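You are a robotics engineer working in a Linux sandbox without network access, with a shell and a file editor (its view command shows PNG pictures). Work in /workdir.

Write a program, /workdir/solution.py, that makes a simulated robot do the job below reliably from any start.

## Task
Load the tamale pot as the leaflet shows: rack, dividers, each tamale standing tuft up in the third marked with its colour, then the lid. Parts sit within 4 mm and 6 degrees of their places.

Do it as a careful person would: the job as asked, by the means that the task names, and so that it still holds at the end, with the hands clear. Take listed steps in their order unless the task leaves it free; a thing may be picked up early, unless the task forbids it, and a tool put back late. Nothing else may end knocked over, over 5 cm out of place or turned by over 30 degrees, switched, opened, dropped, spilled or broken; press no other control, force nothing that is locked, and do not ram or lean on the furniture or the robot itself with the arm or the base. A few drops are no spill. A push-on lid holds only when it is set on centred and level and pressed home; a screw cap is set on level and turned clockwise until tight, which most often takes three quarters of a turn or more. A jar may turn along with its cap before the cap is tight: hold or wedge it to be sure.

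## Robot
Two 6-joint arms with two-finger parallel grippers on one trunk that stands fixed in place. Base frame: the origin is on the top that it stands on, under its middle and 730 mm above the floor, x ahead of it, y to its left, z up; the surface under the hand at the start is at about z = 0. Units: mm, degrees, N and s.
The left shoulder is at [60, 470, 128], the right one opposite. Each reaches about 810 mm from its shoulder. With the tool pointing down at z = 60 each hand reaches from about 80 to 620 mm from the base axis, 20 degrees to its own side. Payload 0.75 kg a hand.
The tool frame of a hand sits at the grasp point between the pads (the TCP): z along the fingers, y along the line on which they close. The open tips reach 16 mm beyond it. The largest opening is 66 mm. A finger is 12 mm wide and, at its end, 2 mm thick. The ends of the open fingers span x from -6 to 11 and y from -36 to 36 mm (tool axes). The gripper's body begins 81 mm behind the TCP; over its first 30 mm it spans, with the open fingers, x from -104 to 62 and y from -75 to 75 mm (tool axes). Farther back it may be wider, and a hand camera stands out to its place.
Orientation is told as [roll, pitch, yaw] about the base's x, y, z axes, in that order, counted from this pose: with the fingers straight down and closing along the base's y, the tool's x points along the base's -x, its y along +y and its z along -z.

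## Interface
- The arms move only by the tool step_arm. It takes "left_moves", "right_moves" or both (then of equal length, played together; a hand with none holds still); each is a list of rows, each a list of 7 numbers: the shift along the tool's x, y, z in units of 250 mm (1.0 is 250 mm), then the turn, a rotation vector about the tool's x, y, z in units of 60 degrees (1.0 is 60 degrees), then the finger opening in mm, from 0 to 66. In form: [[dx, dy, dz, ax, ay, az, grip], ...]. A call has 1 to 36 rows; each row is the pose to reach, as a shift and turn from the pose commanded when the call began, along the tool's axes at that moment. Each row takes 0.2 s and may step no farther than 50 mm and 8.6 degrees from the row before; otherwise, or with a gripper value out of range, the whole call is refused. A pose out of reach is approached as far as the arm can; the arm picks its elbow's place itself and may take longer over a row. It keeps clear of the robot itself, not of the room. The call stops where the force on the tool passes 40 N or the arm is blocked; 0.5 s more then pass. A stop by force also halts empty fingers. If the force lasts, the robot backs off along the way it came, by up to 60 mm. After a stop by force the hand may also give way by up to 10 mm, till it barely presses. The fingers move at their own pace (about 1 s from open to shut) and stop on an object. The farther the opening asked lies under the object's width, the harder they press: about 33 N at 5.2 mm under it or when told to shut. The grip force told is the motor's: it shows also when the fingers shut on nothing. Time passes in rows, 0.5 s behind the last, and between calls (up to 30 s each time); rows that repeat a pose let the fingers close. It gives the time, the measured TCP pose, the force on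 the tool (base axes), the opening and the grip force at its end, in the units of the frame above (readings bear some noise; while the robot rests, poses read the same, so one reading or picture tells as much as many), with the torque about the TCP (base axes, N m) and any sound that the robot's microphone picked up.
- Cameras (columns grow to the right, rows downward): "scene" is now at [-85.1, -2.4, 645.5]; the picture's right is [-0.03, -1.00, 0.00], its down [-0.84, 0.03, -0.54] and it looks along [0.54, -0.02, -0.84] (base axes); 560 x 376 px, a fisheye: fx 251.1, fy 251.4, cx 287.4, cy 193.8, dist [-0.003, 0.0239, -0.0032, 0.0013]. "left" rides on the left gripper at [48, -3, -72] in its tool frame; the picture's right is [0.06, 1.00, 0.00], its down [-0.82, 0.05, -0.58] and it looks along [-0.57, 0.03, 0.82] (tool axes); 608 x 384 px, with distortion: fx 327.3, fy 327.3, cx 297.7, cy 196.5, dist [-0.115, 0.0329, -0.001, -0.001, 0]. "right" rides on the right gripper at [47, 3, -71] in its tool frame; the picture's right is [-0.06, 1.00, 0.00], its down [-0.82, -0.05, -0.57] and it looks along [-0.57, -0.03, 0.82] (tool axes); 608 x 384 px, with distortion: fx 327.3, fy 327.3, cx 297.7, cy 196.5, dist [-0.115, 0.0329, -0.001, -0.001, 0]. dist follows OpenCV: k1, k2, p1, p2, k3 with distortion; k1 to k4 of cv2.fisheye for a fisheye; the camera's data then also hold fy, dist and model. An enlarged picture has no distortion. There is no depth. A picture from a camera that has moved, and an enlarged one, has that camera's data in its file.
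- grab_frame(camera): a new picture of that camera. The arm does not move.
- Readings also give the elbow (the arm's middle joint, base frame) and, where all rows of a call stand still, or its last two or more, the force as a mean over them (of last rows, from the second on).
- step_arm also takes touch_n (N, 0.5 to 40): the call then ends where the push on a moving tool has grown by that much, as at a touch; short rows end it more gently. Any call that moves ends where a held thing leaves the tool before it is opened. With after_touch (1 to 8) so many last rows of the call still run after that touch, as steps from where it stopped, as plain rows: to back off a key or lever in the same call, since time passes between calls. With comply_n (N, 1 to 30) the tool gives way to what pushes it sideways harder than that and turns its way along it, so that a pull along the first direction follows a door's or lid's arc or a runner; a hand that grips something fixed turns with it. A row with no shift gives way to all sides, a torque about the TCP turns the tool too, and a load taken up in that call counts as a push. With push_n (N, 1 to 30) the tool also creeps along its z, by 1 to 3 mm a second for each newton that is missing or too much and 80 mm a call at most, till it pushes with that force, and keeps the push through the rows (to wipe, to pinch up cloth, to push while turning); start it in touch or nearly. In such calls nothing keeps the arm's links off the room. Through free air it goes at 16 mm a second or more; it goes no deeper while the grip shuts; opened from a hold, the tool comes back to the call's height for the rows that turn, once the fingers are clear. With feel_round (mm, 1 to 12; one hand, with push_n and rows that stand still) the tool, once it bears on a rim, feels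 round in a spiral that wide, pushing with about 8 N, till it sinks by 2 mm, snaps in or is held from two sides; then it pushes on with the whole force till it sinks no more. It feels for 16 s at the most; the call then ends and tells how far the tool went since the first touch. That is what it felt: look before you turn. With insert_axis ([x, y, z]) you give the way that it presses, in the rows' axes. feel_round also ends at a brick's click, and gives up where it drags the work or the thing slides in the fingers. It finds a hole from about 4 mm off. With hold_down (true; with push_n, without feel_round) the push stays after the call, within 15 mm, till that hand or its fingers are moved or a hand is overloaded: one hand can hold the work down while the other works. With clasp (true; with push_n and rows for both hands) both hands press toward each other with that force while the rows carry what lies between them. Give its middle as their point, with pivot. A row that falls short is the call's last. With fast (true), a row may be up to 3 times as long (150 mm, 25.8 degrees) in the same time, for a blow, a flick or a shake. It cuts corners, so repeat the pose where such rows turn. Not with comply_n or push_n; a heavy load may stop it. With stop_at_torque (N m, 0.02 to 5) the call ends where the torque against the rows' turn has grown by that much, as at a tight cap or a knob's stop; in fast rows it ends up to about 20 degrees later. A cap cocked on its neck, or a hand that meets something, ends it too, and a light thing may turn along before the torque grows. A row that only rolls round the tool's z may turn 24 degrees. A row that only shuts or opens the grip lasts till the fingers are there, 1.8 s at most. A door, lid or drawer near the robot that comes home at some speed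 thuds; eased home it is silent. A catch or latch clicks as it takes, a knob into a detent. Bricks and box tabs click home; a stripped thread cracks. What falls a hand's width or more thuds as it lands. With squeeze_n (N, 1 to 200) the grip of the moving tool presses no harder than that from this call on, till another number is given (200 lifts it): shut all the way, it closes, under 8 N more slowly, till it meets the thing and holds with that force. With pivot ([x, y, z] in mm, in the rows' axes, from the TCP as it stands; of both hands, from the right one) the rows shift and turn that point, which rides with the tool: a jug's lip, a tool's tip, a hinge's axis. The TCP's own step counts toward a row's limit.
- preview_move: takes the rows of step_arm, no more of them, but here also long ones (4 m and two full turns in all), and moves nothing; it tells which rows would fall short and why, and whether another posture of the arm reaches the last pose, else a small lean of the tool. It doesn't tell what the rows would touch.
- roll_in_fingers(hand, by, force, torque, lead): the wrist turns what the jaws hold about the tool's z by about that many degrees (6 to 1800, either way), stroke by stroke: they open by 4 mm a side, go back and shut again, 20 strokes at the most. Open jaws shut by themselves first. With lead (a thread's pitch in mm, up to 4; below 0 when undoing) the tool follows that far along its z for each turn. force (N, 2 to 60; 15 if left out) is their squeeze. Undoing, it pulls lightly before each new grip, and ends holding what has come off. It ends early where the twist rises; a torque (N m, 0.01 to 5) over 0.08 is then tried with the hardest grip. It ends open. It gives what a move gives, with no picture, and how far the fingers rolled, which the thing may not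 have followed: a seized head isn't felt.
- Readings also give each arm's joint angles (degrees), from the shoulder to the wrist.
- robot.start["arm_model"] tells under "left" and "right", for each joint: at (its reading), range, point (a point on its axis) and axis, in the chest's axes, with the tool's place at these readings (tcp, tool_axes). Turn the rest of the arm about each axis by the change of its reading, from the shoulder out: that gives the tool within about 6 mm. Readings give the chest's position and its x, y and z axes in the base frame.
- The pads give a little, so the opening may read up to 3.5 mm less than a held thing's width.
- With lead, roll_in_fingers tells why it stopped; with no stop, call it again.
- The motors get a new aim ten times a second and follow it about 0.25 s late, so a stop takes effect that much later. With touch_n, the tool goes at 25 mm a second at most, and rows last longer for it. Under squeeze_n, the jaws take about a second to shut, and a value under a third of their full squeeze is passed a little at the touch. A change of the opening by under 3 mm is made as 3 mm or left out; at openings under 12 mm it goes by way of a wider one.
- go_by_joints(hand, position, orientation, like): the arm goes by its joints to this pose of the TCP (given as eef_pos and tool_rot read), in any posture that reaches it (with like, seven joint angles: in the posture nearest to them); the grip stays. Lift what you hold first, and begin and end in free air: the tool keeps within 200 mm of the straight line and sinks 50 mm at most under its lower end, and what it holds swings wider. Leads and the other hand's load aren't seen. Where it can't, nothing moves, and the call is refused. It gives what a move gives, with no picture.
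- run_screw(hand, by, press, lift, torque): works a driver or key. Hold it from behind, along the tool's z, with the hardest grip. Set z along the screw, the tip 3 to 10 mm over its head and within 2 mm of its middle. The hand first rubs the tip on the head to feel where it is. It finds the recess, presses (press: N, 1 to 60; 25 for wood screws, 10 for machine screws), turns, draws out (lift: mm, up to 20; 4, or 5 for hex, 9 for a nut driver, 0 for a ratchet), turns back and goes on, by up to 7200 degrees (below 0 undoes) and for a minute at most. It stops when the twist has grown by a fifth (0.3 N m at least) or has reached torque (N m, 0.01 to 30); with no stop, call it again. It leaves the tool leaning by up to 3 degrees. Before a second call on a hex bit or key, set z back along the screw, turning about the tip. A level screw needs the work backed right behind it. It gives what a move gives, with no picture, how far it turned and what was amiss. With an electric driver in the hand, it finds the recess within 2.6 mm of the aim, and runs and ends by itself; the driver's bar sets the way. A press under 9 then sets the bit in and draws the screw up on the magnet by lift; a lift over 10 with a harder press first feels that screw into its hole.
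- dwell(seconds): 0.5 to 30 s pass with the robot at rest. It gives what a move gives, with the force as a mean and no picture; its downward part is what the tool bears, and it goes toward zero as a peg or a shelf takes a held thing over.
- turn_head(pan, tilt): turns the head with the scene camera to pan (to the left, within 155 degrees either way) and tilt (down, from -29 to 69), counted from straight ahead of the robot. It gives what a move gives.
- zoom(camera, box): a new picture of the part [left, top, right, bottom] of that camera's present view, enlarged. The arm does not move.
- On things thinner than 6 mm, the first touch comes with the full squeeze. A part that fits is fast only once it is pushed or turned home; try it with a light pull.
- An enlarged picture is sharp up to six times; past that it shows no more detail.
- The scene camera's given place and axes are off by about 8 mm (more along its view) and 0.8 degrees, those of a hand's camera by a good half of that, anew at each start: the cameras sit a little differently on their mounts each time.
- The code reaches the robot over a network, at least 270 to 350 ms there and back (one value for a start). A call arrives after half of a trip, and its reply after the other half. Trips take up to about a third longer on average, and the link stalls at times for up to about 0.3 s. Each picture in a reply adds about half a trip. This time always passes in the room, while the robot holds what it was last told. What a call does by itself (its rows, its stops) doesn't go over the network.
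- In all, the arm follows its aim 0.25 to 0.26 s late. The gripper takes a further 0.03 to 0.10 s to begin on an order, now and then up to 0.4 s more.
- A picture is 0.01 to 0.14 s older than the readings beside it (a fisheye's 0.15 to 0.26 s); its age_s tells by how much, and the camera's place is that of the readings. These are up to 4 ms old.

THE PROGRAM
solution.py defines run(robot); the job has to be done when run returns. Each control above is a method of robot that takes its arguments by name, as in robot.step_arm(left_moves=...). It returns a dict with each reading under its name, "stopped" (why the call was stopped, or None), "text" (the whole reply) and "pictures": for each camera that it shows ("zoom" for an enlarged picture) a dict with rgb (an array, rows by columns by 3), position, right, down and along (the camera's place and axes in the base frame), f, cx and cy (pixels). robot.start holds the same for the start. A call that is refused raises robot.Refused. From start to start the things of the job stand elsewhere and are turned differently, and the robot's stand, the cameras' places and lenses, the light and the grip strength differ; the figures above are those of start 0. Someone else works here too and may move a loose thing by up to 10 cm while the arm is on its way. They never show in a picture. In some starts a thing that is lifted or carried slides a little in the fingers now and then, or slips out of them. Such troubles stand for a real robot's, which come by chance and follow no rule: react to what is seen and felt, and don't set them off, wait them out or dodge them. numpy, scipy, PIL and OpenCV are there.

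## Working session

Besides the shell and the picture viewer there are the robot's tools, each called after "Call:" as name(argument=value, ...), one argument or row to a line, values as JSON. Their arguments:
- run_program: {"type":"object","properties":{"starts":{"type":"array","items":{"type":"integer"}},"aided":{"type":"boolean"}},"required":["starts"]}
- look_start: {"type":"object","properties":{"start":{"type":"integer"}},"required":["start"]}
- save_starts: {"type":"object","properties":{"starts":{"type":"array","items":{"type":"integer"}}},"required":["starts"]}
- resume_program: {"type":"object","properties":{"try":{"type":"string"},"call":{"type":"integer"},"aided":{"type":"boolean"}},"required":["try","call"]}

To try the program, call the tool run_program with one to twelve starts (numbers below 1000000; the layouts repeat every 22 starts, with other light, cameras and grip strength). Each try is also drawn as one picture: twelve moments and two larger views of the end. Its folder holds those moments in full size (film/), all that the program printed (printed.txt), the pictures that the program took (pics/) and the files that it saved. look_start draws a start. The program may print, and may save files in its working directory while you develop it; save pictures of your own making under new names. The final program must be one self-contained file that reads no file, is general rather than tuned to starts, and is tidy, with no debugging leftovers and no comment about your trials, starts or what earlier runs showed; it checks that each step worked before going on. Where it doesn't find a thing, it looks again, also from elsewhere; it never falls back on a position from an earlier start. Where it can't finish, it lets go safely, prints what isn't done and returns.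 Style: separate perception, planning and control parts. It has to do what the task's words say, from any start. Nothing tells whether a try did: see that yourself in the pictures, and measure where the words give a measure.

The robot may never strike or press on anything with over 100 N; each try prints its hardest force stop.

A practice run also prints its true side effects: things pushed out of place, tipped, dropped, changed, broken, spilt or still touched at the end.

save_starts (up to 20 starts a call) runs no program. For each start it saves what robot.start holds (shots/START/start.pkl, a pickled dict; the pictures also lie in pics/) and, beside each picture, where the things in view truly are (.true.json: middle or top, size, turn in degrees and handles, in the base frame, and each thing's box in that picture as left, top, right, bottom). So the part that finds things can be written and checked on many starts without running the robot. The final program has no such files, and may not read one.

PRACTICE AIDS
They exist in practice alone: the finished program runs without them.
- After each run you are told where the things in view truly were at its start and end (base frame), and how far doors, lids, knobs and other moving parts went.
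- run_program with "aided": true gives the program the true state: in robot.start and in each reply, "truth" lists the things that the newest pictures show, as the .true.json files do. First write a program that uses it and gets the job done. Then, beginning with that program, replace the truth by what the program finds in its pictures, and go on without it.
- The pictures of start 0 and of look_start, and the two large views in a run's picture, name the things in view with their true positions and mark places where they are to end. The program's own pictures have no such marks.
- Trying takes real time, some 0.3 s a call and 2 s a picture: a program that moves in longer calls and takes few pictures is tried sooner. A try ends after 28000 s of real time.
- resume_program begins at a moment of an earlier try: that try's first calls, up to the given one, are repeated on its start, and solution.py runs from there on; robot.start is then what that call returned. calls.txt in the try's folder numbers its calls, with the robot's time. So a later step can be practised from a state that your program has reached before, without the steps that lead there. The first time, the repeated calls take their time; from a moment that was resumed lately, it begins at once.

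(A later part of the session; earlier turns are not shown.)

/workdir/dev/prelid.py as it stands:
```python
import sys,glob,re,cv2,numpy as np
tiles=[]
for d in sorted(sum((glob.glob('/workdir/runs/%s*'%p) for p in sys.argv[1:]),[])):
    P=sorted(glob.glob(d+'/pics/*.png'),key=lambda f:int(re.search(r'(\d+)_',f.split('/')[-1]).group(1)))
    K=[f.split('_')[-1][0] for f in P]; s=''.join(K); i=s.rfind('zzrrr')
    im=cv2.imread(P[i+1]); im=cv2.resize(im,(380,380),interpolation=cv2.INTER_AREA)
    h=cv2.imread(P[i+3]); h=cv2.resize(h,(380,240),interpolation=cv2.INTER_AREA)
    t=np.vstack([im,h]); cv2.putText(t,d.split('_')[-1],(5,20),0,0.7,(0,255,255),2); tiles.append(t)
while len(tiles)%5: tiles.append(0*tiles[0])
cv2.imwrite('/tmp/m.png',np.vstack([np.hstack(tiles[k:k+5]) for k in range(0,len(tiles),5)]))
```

View /tmp/m.png

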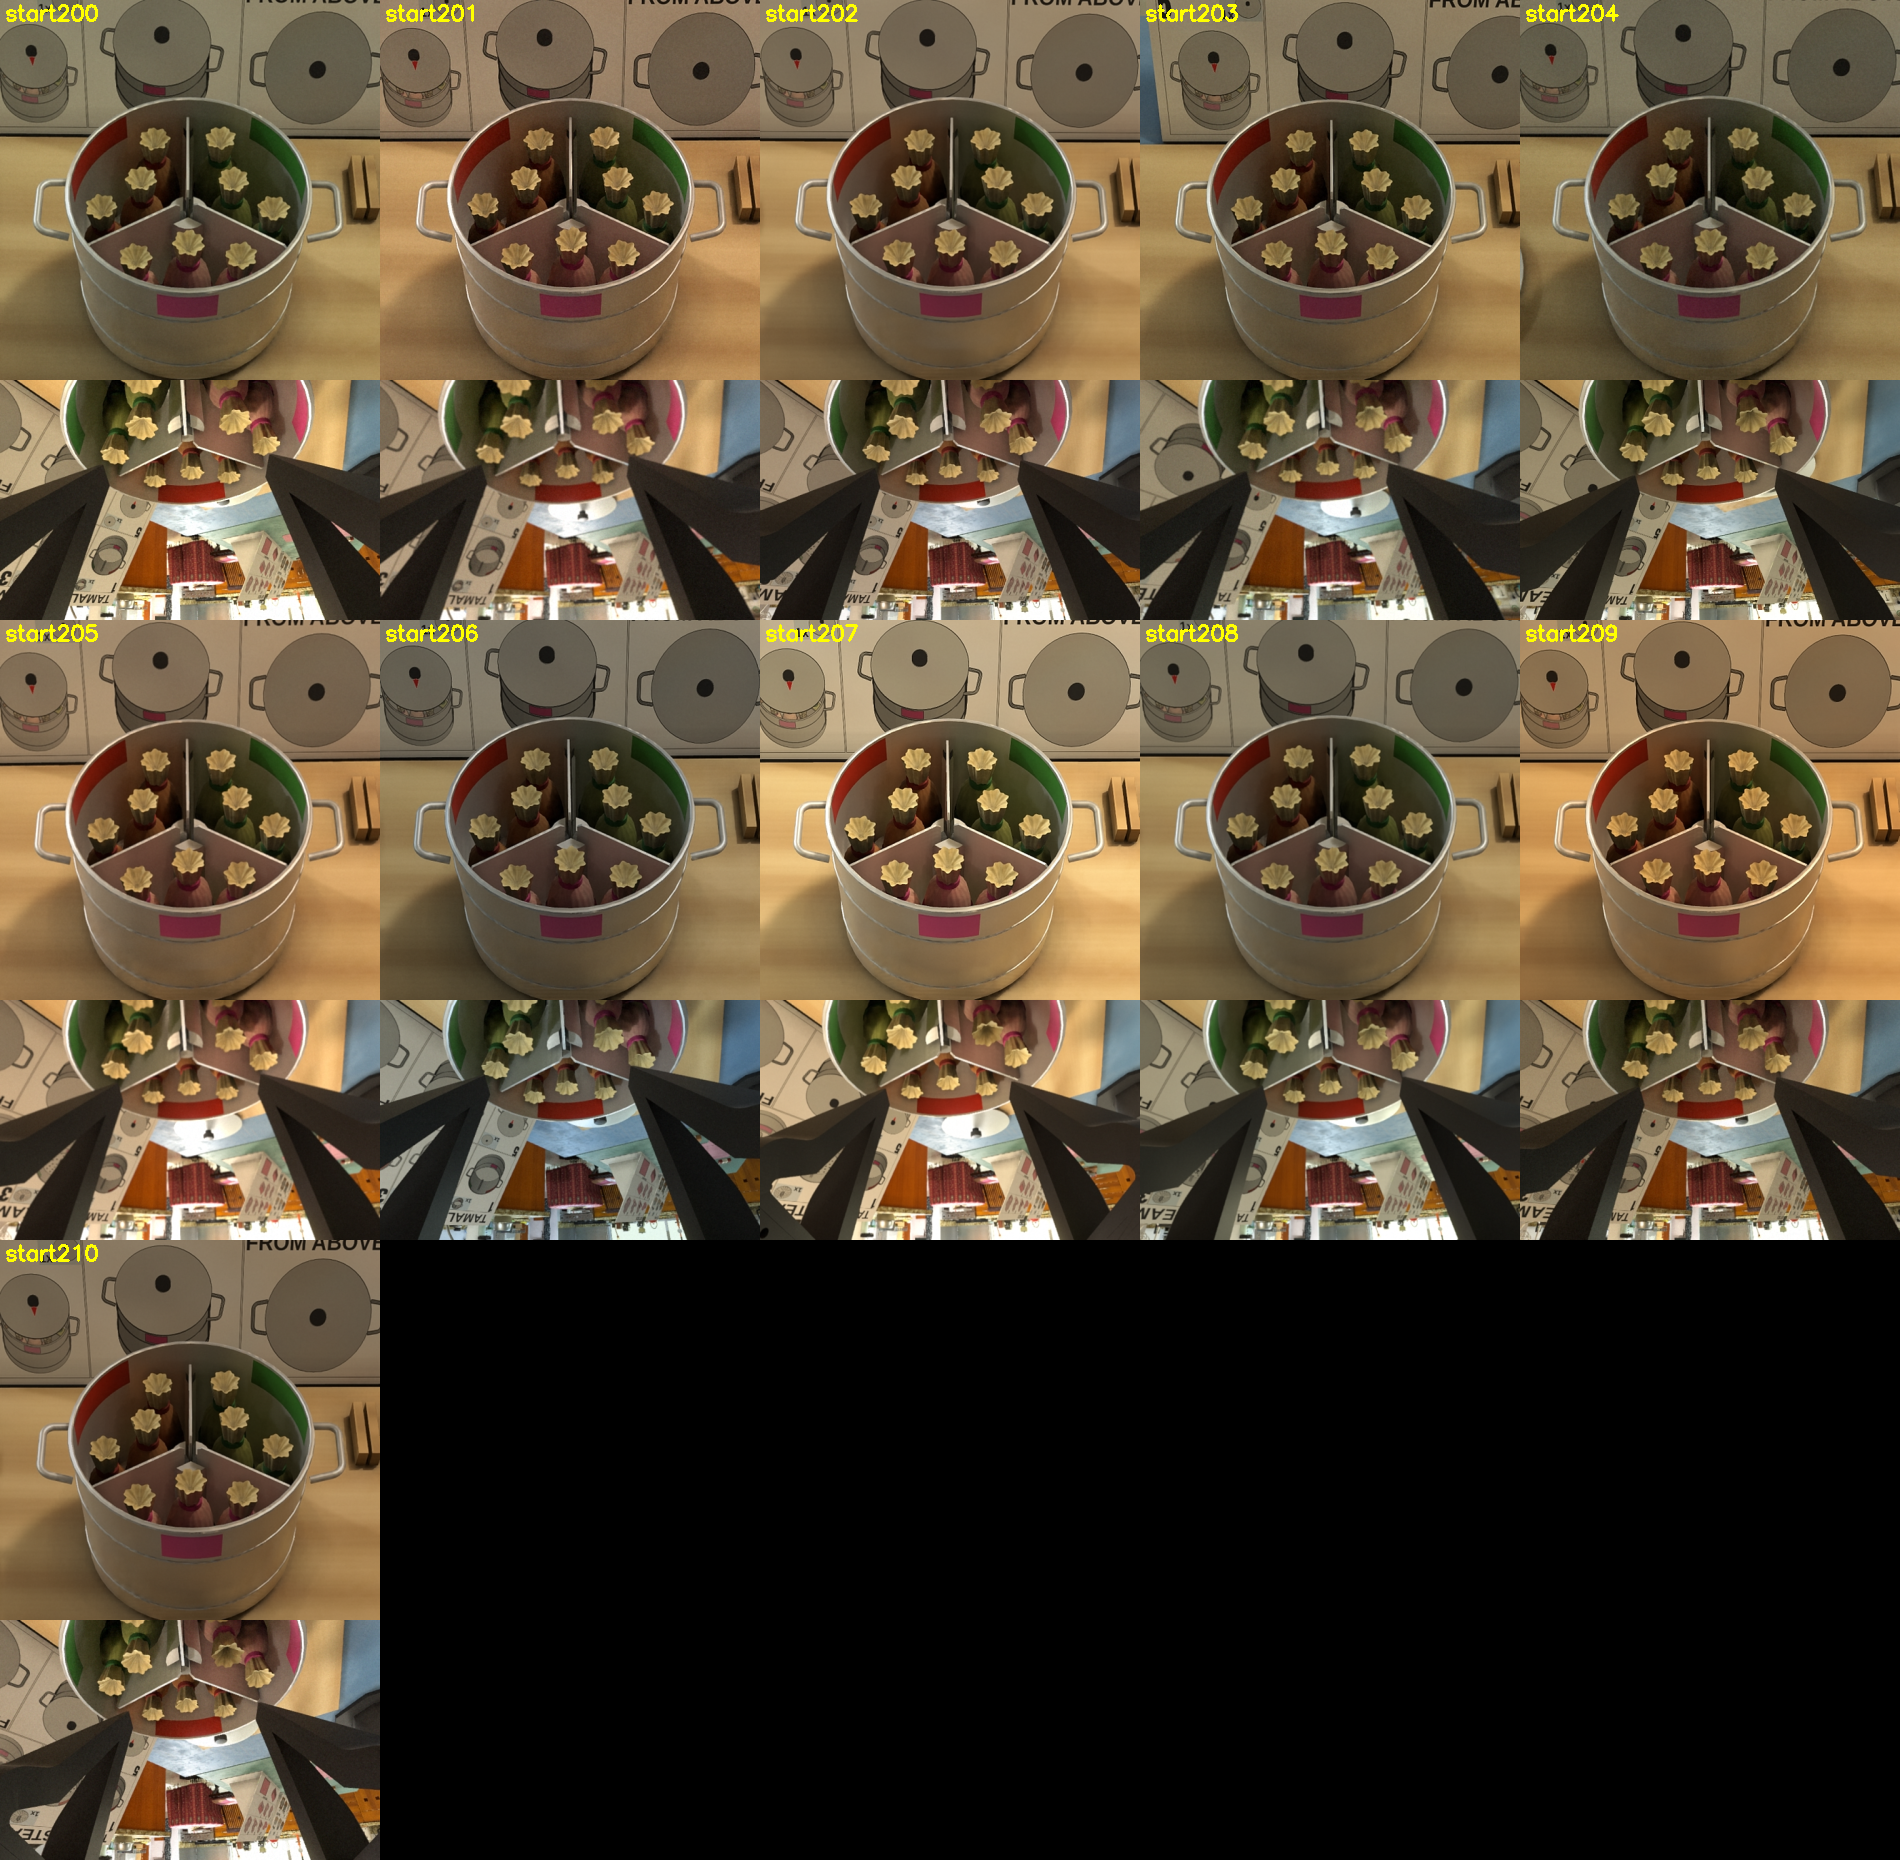

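Call:
run_program(
  starts=[211,212,213,214,215,216,217,218,219,220,221],
)

```text
start 211: the program ran to its end; ended at 805 s after 528 calls; force stops 0; side effects: none; picture: runs/034_start211/film.png
truly, at the start (base frame, mm): steaming rack middle [249.0, 213.0, 63.0], turned -90.0 degrees; divider middle [447.0, -170.0, 58.0], turned 0.0 degrees; divider middle [447.0, -240.0, 58.0], turned 0.0 degrees; divider middle [447.0, -310.0, 58.0], turned 0.0 degrees; green tamale middle [228.0, -466.0, 19.0], turned 179.0 degrees; green tamale middle [297.0, -235.0, 59.0], turned 140.0 degrees; green tamale middle [79.0, -161.0, 50.0], turned -41.0 degrees; red tamale middle [178.0, -98.0, 59.0], turned 101.0 degrees; red tamale middle [476.0, -114.0, 59.0], turned 60.0 degrees; red tamale middle [593.0, -350.0, 19.0], turned 92.0 degrees; pink tamale middle [87.0, 49.0, 50.0], turned -63.0 degrees; pink tamale middle [293.0, -319.0, 59.0], turned 144.0 degrees; pink tamale middle [432.0, -366.0, 59.0], turned -59.0 degrees; tamale pot lid middle [420.0, 290.0, 31.0], turned -90.0 degrees; milk fudge middle [230.0, 701.0, 9.0], turned 176.0 degrees; tamale pot middle [332.0, -2.0, 80.0], turned -90.0 degrees
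truly, at the end (base frame, mm): tamale pot lid middle [332.0, -2.0, 166.0], turned -120.0 degrees; milk fudge middle [230.0, 701.0, 9.0], turned 176.0 degrees; coconut bar middle [90.0, 691.0, 9.0], turned -175.0 degrees; pink gift box right inner wall middle [120.0, 768.0, 1.0], turned to 0.0 degrees (shut 90.0, open 0.0); pink gift box right lid wing middle [280.0, 839.0, 1.0], turned to 0.0 degrees (shut 90.0, open 0.0); pink gift box right back ear middle [198.0, 829.0, 1.0], turned to 0.0 degrees (shut 90.0, open 0.0)
truly, parts that move: pink gift box right inner wall turns from 90 (shut) to 0 (open) degrees: 0 at the start, 0 to 0 on the way, 0 at the end; pink gift box right lid wing turns from 90 (shut) to 0 (open) degrees: 0 at the start, 0 to 0 on the way, 0 at the end; pink gift box right back ear turns from 90 (shut) to 0 (open) degrees: 0 at the start, 0 to 0 on the way, 0 at the end
Done: the pot is loaded and the lid is on.

start 212: the program ran to its end; ended at 753 s after 507 calls; force stops 0; side effects: none; picture: runs/034_start212/film.png
truly, at the start (base frame, mm): steaming rack middle [218.0, 244.0, 63.0], turned 5.0 degrees; divider middle [447.0, -170.0, 58.0], turned 0.0 degrees; divider middle [447.0, -240.0, 58.0], turned 0.0 degrees; divider middle [447.0, -310.0, 58.0], turned 0.0 degrees; green tamale middle [23.0, -164.0, 50.0], turned 171.0 degrees; green tamale middle [262.0, -475.0, 19.0], turned 176.0 degrees; green tamale middle [201.0, -51.0, 59.0], turned -172.0 degrees; red tamale middle [200.0, -172.0, 59.0], turned -144.0 degrees; red tamale middle [480.0, -92.0, 59.0], turned -161.0 degrees; red tamale middle [495.0, -352.0, 59.0], turned 84.0 degrees; pink tamale middle [251.0, -251.0, 59.0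], turned -145.0 degrees; pink tamale middle [60.0, -98.0, 50.0], turned 153.0 degrees; pink tamale middle [368.0, -286.0, 59.0], turned 4.0 degrees; tamale pot lid middle [452.0, 325.0, 31.0], turned -89.0 degrees; tamale pot middle [332.0, -2.0, 80.0], turned -90.0 degrees; steamer board middle [337.0, -2.0, 14.0], turned -90.0 degrees
truly, at the end (base frame, mm): tamale pot lid middle [334.0, -1.0, 166.0], turned -128.0 degrees; milk fudge middle [230.0, 701.0, 9.0], turned 176.0 degrees; coconut bar middle [90.0, 691.0, 9.0], turned -175.0 degrees; pink gift box right lid wing middle [280.0, 839.0, 1.0], turned to 0.0 degrees (shut 90.0, open 0.0); pink gift box right inner wall middle [120.0, 768.0, 1.0], turned to 0.0 degrees (shut 90.0, open 0.0); pink gift box right back ear middle [198.0, 829.0, 1.0], turned to 0.0 degrees (shut 90.0, open 0.0)
truly, parts that move: pink gift box right lid wing turns from 90 (shut) to 0 (open) degrees: 0 at the start, 0 to 0 on the way, 0 at the end; pink gift box right inner wall turns from 90 (shut) to 0 (open) degrees: 0 at the start, 0 to 0 on the way, 0 at the end; pink gift box right back ear turns from 90 (shut) to 0 (open) degrees: 0 at the start, 0 to 0 on the way, 0 at the end
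Done: the pot is loaded and the lid is on.

start 213: the program ran to its end; ended at 1119 s after 702 calls; force stops 0; side effects: none; picture: runs/034_start213/film.png
truly, at the start (base frame, mm): steaming rack middle [249.0, 213.0, 63.0], turned -90.0 degrees; divider middle [447.0, -170.0, 58.0], turned 0.0 degrees; divider middle [447.0, -240.0, 58.0], turned 0.0 degrees; divider middle [447.0, -310.0, 58.0], turned 0.0 degrees; green tamale middle [262.0, -268.0, 59.0], turned 159.0 degrees; green tamale middle [197.0, -77.0, 59.0], turned 136.0 degrees; green tamale middle [71.0, -136.0, 20.0], turned 90.0 degrees; red tamale middle [174.0, -240.0, 59.0], turned 13.0 degrees; red tamale middle [466.0, 90.0, 59.0], turned -77.0 degrees; red tamale middle [274.0, -476.0, 20.0], turned 0.0 degrees; pink tamale middle [174.0, -324.0, 59.0], turned 164.0 degrees; pink tamale middle [203.0, -478.0, 19.0], turned -5.0 degrees; pink tamale middle [376.0, -476.0, 19.0], turned -176.0 degrees; tamale pot lid middle [420.0, 290.0, 31.0], turned -90.0 degrees; milk fudge middle [230.0, 701.0, 9.0], turned 176.0 degrees; tamale pot middle [332.0, -2.0, 80.0], turned -90.0 degrees
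truly, at the end (base frame, mm): tamale pot lid middle [332.0, -1.0, 166.0], turned -119.0 degrees; milk fudge middle [230.0, 701.0, 9.0], turned 176.0 degrees; coconut bar middle [90.0, 691.0, 9.0], turned -175.0 degrees; pink gift box right inner wall middle [120.0, 768.0, 1.0], turned to 0.0 degrees (shut 90.0, open 0.0); pink gift box right lid wing middle [280.0, 839.0, 1.0], turned to 0.0 degrees (shut 90.0, open 0.0); pink gift box right back ear middle [198.0, 829.0, 1.0], turned to 0.0 degrees (shut 90.0, open 0.0)
truly, parts that move: pink gift box right inner wall turns from 90 (shut) to 0 (open) degrees: 0 at the start, 0 to 0 on the way, 0 at the end; pink gift box right lid wing turns from 90 (shut) to 0 (open) degrees: 0 at the start, 0 to 0 on the way, 0 at the end; pink gift box right back ear turns from 90 (shut) to 0 (open) degrees: 0 at the start, 0 to 0 on the way, 0 at the end
Done: the pot is loaded and the lid is on.

start 214: the program ran to its end; ended at 809 s after 508 calls; force stops 0; side effects: none; picture: runs/034_start214/film.png
truly, at the start (base frame, mm): steaming rack middle [161.0, 276.0, 60.0], turned -127.0 degrees; divider middle [447.0, -170.0, 58.0], turned 0.0 degrees; divider middle [447.0, -240.0, 58.0], turned 0.0 degrees; divider middle [447.0, -310.0, 58.0], turned 0.0 degrees; green tamale middle [78.0, -118.0, 19.0], turned -83.0 degrees; green tamale middle [66.0, -258.0, 50.0], turned 102.0 degrees; green tamale middle [66.0, -82.0, 50.0], turned 159.0 degrees; red tamale middle [276.0, -324.0, 59.0], turned -27.0 degrees; red tamale middle [477.0, 112.0, 59.0], turned -55.0 degrees; red tamale middle [355.0, -412.0, 50.0], turned -128.0 degrees; pink tamale middle [191.0, -344.0, 59.0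], turned 49.0 degrees; pink tamale middle [308.0, -182.0, 59.0], turned 13.0 degrees; pink tamale middle [342.0, -242.0, 59.0], turned -74.0 degrees; tamale pot lid middle [490.0, 351.0, 31.0], turned -161.0 degrees; milk fudge middle [230.0, 701.0, 9.0], turned 176.0 degrees; tamale pot middle [332.0, -2.0, 80.0], turned -90.0 degrees
truly, at the end (base frame, mm): tamale pot lid middle [333.0, -1.0, 166.0], turned 150.0 degrees; milk fudge middle [230.0, 701.0, 9.0], turned 176.0 degrees; coconut bar middle [90.0, 691.0, 9.0], turned -175.0 degrees; pink gift box right inner wall middle [120.0, 768.0, 1.0], turned to 0.0 degrees (shut 90.0, open 0.0); pink gift box right lid wing middle [280.0, 839.0, 1.0], turned to 0.0 degrees (shut 90.0, open 0.0); pink gift box right back ear middle [198.0, 829.0, 1.0], turned to 0.0 degrees (shut 90.0, open 0.0)
truly, parts that move: pink gift box right inner wall turns from 90 (shut) to 0 (open) degrees: 0 at the start, 0 to 0 on the way, 0 at the end; pink gift box right lid wing turns from 90 (shut) to 0 (open) degrees: 0 at the start, 0 to 0 on the way, 0 at the end; pink gift box right back ear turns from 90 (shut) to 0 (open) degrees: 0 at the start, 0 to 0 on the way, 0 at the end
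Done: the pot is loaded and the lid is on.

start 215: the program ran to its end; ended at 894 s after 565 calls; force stops 0; side effects: none; picture: runs/034_start215/film.png
truly, at the start (base frame, mm): steaming rack middle [162.0, 248.0, 58.0], turned 99.0 degrees; divider middle [447.0, -170.0, 58.0], turned 0.0 degrees; divider middle [447.0, -240.0, 58.0], turned 0.0 degrees; divider middle [447.0, -310.0, 58.0], turned 0.0 degrees; green tamale middle [218.0, -203.0, 59.0], turned 30.0 degrees; green tamale middle [167.0, -102.0, 59.0], turned 115.0 degrees; green tamale middle [60.0, -205.0, 50.0], turned 73.0 degrees; red tamale middle [215.0, -466.0, 19.0], turned 1.0 degrees; red tamale middle [475.0, -8.0, 59.0], turned 32.0 degrees; red tamale middle [332.0, -374.0, 59.0], turned -32.0 degrees; pink tamale middle [296.0, -167.0, 59.0], turned -179.0 degrees; pink tamale middle [178.0, 78.0, 59.0], turned 37.0 degrees; pink tamale middle [423.0, -477.0, 20.0], turned -179.0 degrees; tamale pot lid middle [410.0, 350.0, 31.0], turned -23.0 degrees; milk fudge middle [230.0, 701.0, 9.0], turned 176.0 degrees; coconut bar middle [90.0, 691.0, 9.0], turned -175.0 degrees
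truly, at the end (base frame, mm): tamale pot lid middle [333.0, -2.0, 166.0], turned -63.0 degrees; milk fudge middle [230.0, 701.0, 9.0], turned 176.0 degrees; coconut bar middle [90.0, 691.0, 9.0], turned -175.0 degrees; pink gift box right inner wall middle [120.0, 768.0, 1.0], turned to 0.0 degrees (shut 90.0, open 0.0); pink gift box right lid wing middle [280.0, 839.0, 1.0], turned to 0.0 degrees (shut 90.0, open 0.0); pink gift box right back ear middle [198.0, 829.0, 1.0], turned to 0.0 degrees (shut 90.0, open 0.0)
truly, parts that move: pink gift box right inner wall turns from 90 (shut) to 0 (open) degrees: 0 at the start, 0 to 0 on the way, 0 at the end; pink gift box right lid wing turns from 90 (shut) to 0 (open) degrees: 0 at the start, 0 to 0 on the way, 0 at the end; pink gift box right back ear turns from 90 (shut) to 0 (open) degrees: 0 at the start, 0 to 0 on the way, 0 at the end
Setback: the red tamale has slipped
Done: the pot is loaded and the lid is on.

start 216: the program ran to its end; ended at 720 s after 481 calls; force stops 0; side effects: none; picture: runs/034_start216/film.png
truly, at the start (base frame, mm): steaming rack middle [187.0, 251.0, 61.0], turned 150.0 degrees; divider middle [447.0, -170.0, 58.0], turned 0.0 degrees; divider middle [447.0, -240.0, 58.0], turned 0.0 degrees; divider middle [447.0, -310.0, 58.0], turned 0.0 degrees; green tamale middle [164.0, -220.0, 59.0], turned -69.0 degrees; green tamale middle [177.0, -13.0, 59.0], turned -69.0 degrees; green tamale middle [167.0, -106.0, 59.0], turned 29.0 degrees; red tamale middle [276.0, -230.0, 59.0], turned 64.0 degrees; red tamale middle [445.0, -376.0, 59.0], turned 49.0 degrees; pink tamale middle [187.0, -334.0, 59.0], turned 161.0 degrees; pink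 tamale middle [190.0, 55.0, 59.0], turned -75.0 degrees; pink tamale middle [323.0, -370.0, 59.0], turned -63.0 degrees; tamale pot lid middle [420.0, 290.0, 31.0], turned -90.0 degrees; milk fudge middle [230.0, 701.0, 9.0], turned 176.0 degrees; coconut bar middle [90.0, 691.0, 9.0], turned -175.0 degrees
truly, at the end (base frame, mm): tamale pot lid middle [333.0, -2.0, 166.0], turned -120.0 degrees; milk fudge middle [230.0, 701.0, 9.0], turned 176.0 degrees; coconut bar middle [90.0, 691.0, 9.0], turned -175.0 degrees; pink gift box right inner wall middle [120.0, 768.0, 1.0], turned to 0.0 degrees (shut 90.0, open 0.0); pink gift box right lid wing middle [280.0, 839.0, 1.0], turned to 0.0 degrees (shut 90.0, open 0.0); pink gift box right back ear middle [198.0, 829.0, 1.0], turned to 0.0 degrees (shut 90.0, open 0.0)
truly, parts that move: pink gift box right inner wall turns from 90 (shut) to 0 (open) degrees: 0 at the start, 0 to 0 on the way, 0 at the end; pink gift box right lid wing turns from 90 (shut) to 0 (open) degrees: 0 at the start, 0 to 0 on the way, 0 at the end; pink gift box right back ear turns from 90 (shut) to 0 (open) degrees: 0 at the start, 0 to 0 on the way, 0 at the end
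Done: the pot is loaded and the lid is on.

start 217: the program ran to its end; ended at 1056 s after 657 calls; force stops 0; side effects: none; picture: runs/034_start217/film.png
truly, at the start (base frame, mm): steaming rack middle [249.0, 213.0, 63.0], turned -90.0 degrees; divider middle [447.0, -170.0, 58.0], turned 0.0 degrees; divider middle [447.0, -240.0, 58.0], turned 0.0 degrees; divider middle [447.0, -310.0, 58.0], turned 0.0 degrees; green tamale middle [173.0, 72.0, 59.0], turned -4.0 degrees; green tamale middle [6.0, -263.0, 50.0], turned -138.0 degrees; green tamale middle [254.0, -327.0, 59.0], turned -150.0 degrees; red tamale middle [90.0, -54.0, 50.0], turned 115.0 degrees; red tamale middle [483.0, -113.0, 59.0], turned 88.0 degrees; red tamale middle [342.0, -312.0, 59.0], turned 145.0 degrees; pink tamale middle [94.0, -297.0, 50.0], turned -152.0 degrees; pink tamale middle [82.0, 105.0, 50.0], turned 44.0 degrees; pink tamale middle [287.0, -470.0, 20.0], turned 1.0 degrees; tamale pot lid middle [420.0, 290.0, 31.0], turned -90.0 degrees; milk fudge middle [230.0, 701.0, 9.0], turned 176.0 degrees; coconut bar middle [90.0, 691.0, 9.0], turned -175.0 degrees
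truly, at the end (base frame, mm): tamale pot lid middle [332.0, -3.0, 166.0], turned -120.0 degrees; milk fudge middle [230.0, 701.0, 9.0], turned 176.0 degrees; coconut bar middle [90.0, 691.0, 9.0], turned -175.0 degrees; pink gift box right inner wall middle [120.0, 768.0, 1.0], turned to 0.0 degrees (shut 90.0, open 0.0); pink gift box right lid wing middle [280.0, 839.0, 1.0], turned to 0.0 degrees (shut 90.0, open 0.0); pink gift box right back ear middle [198.0, 829.0, 1.0], turned to 0.0 degrees (shut 90.0, open 0.0)
truly, parts that move: pink gift box right inner wall turns from 90 (shut) to 0 (open) degrees: 0 at the start, 0 to 0 on the way, 0 at the end; pink gift box right lid wing turns from 90 (shut) to 0 (open) degrees: 0 at the start, 0 to 0 on the way, 0 at the end; pink gift box right back ear turns from 90 (shut) to 0 (open) degrees: 0 at the start, 0 to 0 on the way, 0 at the end
Setback: the green tamale has slipped
Done: the pot is loaded and the lid is on.

start 218: the program ran to its end; ended at 757 s after 484 calls; force stops 0; side effects: none; picture: runs/034_start218/film.png
truly, at the start (base frame, mm): steaming rack middle [249.0, 213.0, 63.0], turned -90.0 degrees; divider middle [447.0, -170.0, 58.0], turned 0.0 degrees; divider middle [447.0, -240.0, 58.0], turned 0.0 degrees; divider middle [447.0, -310.0, 58.0], turned 0.0 degrees; green tamale middle [79.0, -138.0, 20.0], turned -91.0 degrees; green tamale middle [74.0, 65.0, 50.0], turned -41.0 degrees; green tamale middle [-6.0, -269.0, 50.0], turned 6.0 degrees; red tamale middle [279.0, -381.0, 59.0], turned 0.0 degrees; red tamale middle [354.0, -172.0, 59.0], turned 40.0 degrees; red tamale middle [498.0, -381.0, 59.0], turned -176.0 degrees; pink tamale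 middle [179.0, -54.0, 59.0], turned -134.0 degrees; pink tamale middle [227.0, -173.0, 59.0], turned 99.0 degrees; pink tamale middle [342.0, -242.0, 59.0], turned -74.0 degrees; tamale pot lid middle [501.0, 330.0, 31.0], turned -84.0 degrees; milk fudge middle [230.0, 701.0, 9.0], turned 176.0 degrees; coconut bar middle [90.0, 691.0, 9.0], turned -175.0 degrees
truly, at the end (base frame, mm): tamale pot lid middle [333.0, -2.0, 166.0], turned -124.0 degrees; milk fudge middle [230.0, 701.0, 9.0], turned 176.0 degrees; coconut bar middle [90.0, 691.0, 9.0], turned -175.0 degrees; pink gift box right inner wall middle [120.0, 768.0, 1.0], turned to 0.0 degrees (shut 90.0, open 0.0); pink gift box right lid wing middle [280.0, 839.0, 1.0], turned to 0.0 degrees (shut 90.0, open 0.0); pink gift box right back ear middle [198.0, 829.0, 1.0], turned to 0.0 degrees (shut 90.0, open 0.0)
truly, parts that move: pink gift box right inner wall turns from 90 (shut) to 0 (open) degrees: 0 at the start, 0 to 0 on the way, 0 at the end; pink gift box right lid wing turns from 90 (shut) to 0 (open) degrees: 0 at the start, 0 to 0 on the way, 0 at the end; pink gift box right back ear turns from 90 (shut) to 0 (open) degrees: 0 at the start, 0 to 0 on the way, 0 at the end
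Done: the pot is loaded and the lid is on.

start 219: the program ran to its end; ended at 782 s after 513 calls; force stops 0; side effects: none; picture: runs/034_start219/film.png
truly, at the start (base frame, mm): steaming rack middle [166.0, 261.0, 61.0], turned -106.0 degrees; divider middle [447.0, -170.0, 58.0], turned 0.0 degrees; divider middle [447.0, -240.0, 58.0], turned 0.0 degrees; divider middle [447.0, -310.0, 58.0], turned 0.0 degrees; green tamale middle [175.0, 35.0, 59.0], turned -49.0 degrees; green tamale middle [235.0, -176.0, 59.0], turned 108.0 degrees; green tamale middle [230.0, -246.0, 59.0], turned -99.0 degrees; red tamale middle [73.0, -251.0, 20.0], turned -90.0 degrees; red tamale middle [475.0, -39.0, 59.0], turned 39.0 degrees; red tamale middle [394.0, -467.0, 19.0], turned -176.0 degrees; pink tamale middle [207.0, -382.0, 59.0], turned 18.0 degrees; pink tamale middle [68.0, -71.0, 50.0], turned 121.0 degrees; pink tamale middle [344.0, -331.0, 59.0], turned -57.0 degrees; tamale pot lid middle [420.0, 290.0, 31.0], turned -90.0 degrees; milk fudge middle [230.0, 701.0, 9.0], turned 176.0 degrees; tamale pot middle [332.0, -2.0, 80.0], turned -90.0 degrees
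truly, at the end (base frame, mm): tamale pot lid middle [335.0, 0.0, 166.0], turned -120.0 degrees; milk fudge middle [230.0, 701.0, 9.0], turned 176.0 degrees; coconut bar middle [90.0, 691.0, 9.0], turned -175.0 degrees; pink gift box right inner wall middle [120.0, 768.0, 1.0], turned to 0.0 degrees (shut 90.0, open 0.0); pink gift box right lid wing middle [280.0, 839.0, 1.0], turned to 0.0 degrees (shut 90.0, open 0.0); pink gift box right back ear middle [198.0, 829.0, 1.0], turned to 0.0 degrees (shut 90.0, open 0.0)
truly, parts that move: pink gift box right inner wall turns from 90 (shut) to 0 (open) degrees: 0 at the start, 0 to 0 on the way, 0 at the end; pink gift box right lid wing turns from 90 (shut) to 0 (open) degrees: 0 at the start, 0 to 0 on the way, 0 at the end; pink gift box right back ear turns from 90 (shut) to 0 (open) degrees: 0 at the start, 0 to 0 on the way, 0 at the end
Done: the pot is loaded and the lid is on.

start 220: the program ran to its end; ended at 815 s after 530 calls; force stops 0; side effects: none; picture: runs/034_start220/film.png
truly, at the start (base frame, mm): steaming rack middle [200.0, 234.0, 61.0], turned -173.0 degrees; divider middle [447.0, -170.0, 58.0], turned 0.0 degrees; divider middle [447.0, -240.0, 58.0], turned 0.0 degrees; divider middle [447.0, -310.0, 58.0], turned 0.0 degrees; green tamale middle [313.0, -466.0, 19.0], turned -179.0 degrees; green tamale middle [76.0, -336.0, 20.0], turned 90.0 degrees; green tamale middle [309.0, -312.0, 59.0], turned -20.0 degrees; red tamale middle [122.0, -119.0, 50.0], turned -177.0 degrees; red tamale middle [477.0, -85.0, 59.0], turned 92.0 degrees; red tamale middle [474.0, -378.0, 59.0], turned 99.0 degrees; pink tamale middle [61.0, -251.0, 50.0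], turned 36.0 degrees; pink tamale middle [263.0, -248.0, 59.0], turned -169.0 degrees; pink tamale middle [342.0, -242.0, 59.0], turned -74.0 degrees; tamale pot lid middle [485.0, 336.0, 31.0], turned 13.0 degrees; milk fudge middle [230.0, 701.0, 9.0], turned 176.0 degrees; coconut bar middle [90.0, 691.0, 9.0], turned -175.0 degrees
truly, at the end (base frame, mm): tamale pot lid middle [333.0, -2.0, 166.0], turned -28.0 degrees; milk fudge middle [230.0, 701.0, 9.0], turned 176.0 degrees; coconut bar middle [90.0, 691.0, 9.0], turned -175.0 degrees; pink gift box right inner wall middle [120.0, 768.0, 1.0], turned to 0.0 degrees (shut 90.0, open 0.0); pink gift box right lid wing middle [280.0, 839.0, 1.0], turned to 0.0 degrees (shut 90.0, open 0.0); pink gift box right back ear middle [198.0, 829.0, 1.0], turned to 0.0 degrees (shut 90.0, open 0.0)
truly, parts that move: pink gift box right inner wall turns from 90 (shut) to 0 (open) degrees: 0 at the start, 0 to 0 on the way, 0 at the end; pink gift box right lid wing turns from 90 (shut) to 0 (open) degrees: 0 at the start, 0 to 0 on the way, 0 at the end; pink gift box right back ear turns from 90 (shut) to 0 (open) degrees: 0 at the start, 0 to 0 on the way, 0 at the end
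Done: the pot is loaded and the lid is on.

start 221: the program ran to its end; ended at 873 s after 571 calls; force stops 0; side effects: none; picture: runs/034_start221/film.png
truly, at the start (base frame, mm): steaming rack middle [249.0, 213.0, 63.0], turned -90.0 degrees; divider middle [447.0, -170.0, 58.0], turned 0.0 degrees; divider middle [447.0, -240.0, 58.0], turned 0.0 degrees; divider middle [447.0, -310.0, 58.0], turned 0.0 degrees; green tamale middle [193.0, 55.0, 59.0], turned 25.0 degrees; green tamale middle [85.0, -97.0, 20.0], turned -89.0 degrees; green tamale middle [202.0, -473.0, 19.0], turned 0.0 degrees; red tamale middle [271.0, -179.0, 59.0], turned -20.0 degrees; red tamale middle [484.0, 81.0, 59.0], turned -4.0 degrees; red tamale middle [440.0, -376.0, 59.0], turned -53.0 degrees; pink tamale middle [64.0, -185.0, 50.0], turned -97.0 degrees; pink tamale middle [257.0, -335.0, 59.0], turned 145.0 degrees; pink tamale middle [599.0, -336.0, 19.0], turned 94.0 degrees; tamale pot lid middle [420.0, 290.0, 31.0], turned -90.0 degrees; milk fudge middle [230.0, 701.0, 9.0], turned 176.0 degrees; coconut bar middle [90.0, 691.0, 9.0], turned -175.0 degrees
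truly, at the end (base frame, mm): tamale pot lid middle [333.0, -2.0, 166.0], turned -120.0 degrees; milk fudge middle [230.0, 701.0, 9.0], turned 176.0 degrees; coconut bar middle [90.0, 691.0, 9.0], turned -175.0 degrees; pink gift box right inner wall middle [120.0, 768.0, 1.0], turned to 0.0 degrees (shut 90.0, open 0.0); pink gift box right lid wing middle [280.0, 839.0, 1.0], turned to 0.0 degrees (shut 90.0, open 0.0); pink gift box right back ear middle [198.0, 829.0, 1.0], turned to 0.0 degrees (shut 90.0, open 0.0)
truly, parts that move: pink gift box right inner wall turns from 90 (shut) to 0 (open) degrees: 0 at the start, 0 to 0 on the way, 0 at the end; pink gift box right lid wing turns from 90 (shut) to 0 (open) degrees: 0 at the start, 0 to 0 on the way, 0 at the end; pink gift box right back ear turns from 90 (shut) to 0 (open) degrees: 0 at the start, 0 to 0 on the way, 0 at the end
Done: the pot is loaded and the lid is on.
```

```bash
cd /workdir; export OMP_NUM_THREADS=1; cmp solution.py runs/034_start221/solution.py && cmp solution.py runs/033_start200/solution.py && echo same; python3 dev/prelid.py 034; for d in runs/033_* runs/034_*; do echo "$d: $(tr '\n' '|' < $d/printed.txt)"; done; head -5 runs/034_start215/calls.txt; grep -il 'thud\|stopped\|left the tool' runs/03[34]_*/calls.txt; cat dev/judge.py
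```

```text
same
runs/033_start200: Done: the pot is loaded and the lid is on.|
runs/033_start201: Done: the pot is loaded and the lid is on.|
runs/033_start202: Done: the pot is loaded and the lid is on.|
runs/033_start203: Done: the pot is loaded and the lid is on.|
runs/033_start204: Setback: the lid is not where it was|Done: the pot is loaded and the lid is on.|
runs/033_start205: Done: the pot is loaded and the lid is on.|
runs/033_start206: Done: the pot is loaded and the lid is on.|
runs/033_start207: Done: the pot is loaded and the lid is on.|
runs/033_start208: Setback: the right arm finds no free way|Done: the pot is loaded and the lid is on.|
runs/033_start209: Setback: the red tamale is not where it was|Done: the pot is loaded and the lid is on.|
runs/033_start210: Setback: the green tamale has slipped|Done: the pot is loaded and the lid is on.|
runs/034_start211: Done: the pot is loaded and the lid is on.|
runs/034_start212: Done: the pot is loaded and the lid is on.|
runs/034_start213: Done: the pot is loaded and the lid is on.|
runs/034_start214: Done: the pot is loaded and the lid is on.|
runs/034_start215: Setback: the red tamale has slipped|Done: the pot is loaded and the lid is on.|
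runs/034_start216: Done: the pot is loaded and the lid is on.|
runs/034_start217: Setback: the green tamale has slipped|Done: the pot is loaded and the lid is on.|
runs/034_start218: Done: the pot is loaded and the lid is on.|
runs/034_start219: Done: the pot is loaded and the lid is on.|
runs/034_start220: Done: the pot is loaded and the lid is on.|
runs/034_start221: Done: the pot is loaded and the lid is on.|
1 0.9 s go_by_joints
2 2.8 s step_arm
3 3.9 s go_by_joints
4 5.9 s step_arm
5 7.4 s turn_head
import sys, glob, pickle, numpy as np
sys.path.insert(0, '/workdir/dev')
from core import *
np.set_printoptions(suppress=True, linewidth=200, precision=1)
allerr = []
for pre in sys.argv[1:]:
  for d in sorted(glob.glob('/workdir/runs/%s*' % pre)):
    try: L = pickle.load(open(d + '/log.pkl', 'rb'))
    except Exception: continue
    V = [v for v in L['views'] if v['truth']]
    if not V: continue
    ex = [f for f in L['fits'] if f['caller'] == 'examine' and f['kind'] == 'tamale']
    if not ex: continue
    last = ex[-1]; T = {}
    for i in last['views']:
        for t in L['views'][i]['truth']: T[(t['name'], tuple(t['centre']))] = t
    T = list(T.values())
    pots = [t for v in V for t in v['truth'] if t['name'] == 'tamale pot' and v['n'] <= last['n']]
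    p = pots[-1]; P = upright([*p['centre'][:2], 9], p['yaw'] + 90)
    seats = leaflet_seats(dict(pink=180, red=60, green=-60))
    errs = []
    for s in seats[1:-1]:
        c = apply(P @ s.pose, [0, 0, 50])
        C = [t for t in T if t['name'] == s.name]
        if not C: errs.append(np.nan); continue
        t = min(C, key=lambda t: norm(c - t['centre']))
        errs.append(norm((c - t['centre'])[:2]))
    lid = [t for t in V[-1]['truth'] if 'lid' in t['name'] and 'pot' in t['name']]
    allerr.append(errs)
    print(d[-11:], 'pot', p['centre'][:2], p['yaw'], np.array(errs), 'lid', lid and np.array(lid[0]['centre']) - [*p['centre'][:2], 166])
a = np.array(allerr)[:, 3:].ravel(); print(np.nanpercentile(a, [50, 90, 97, 100]))
```

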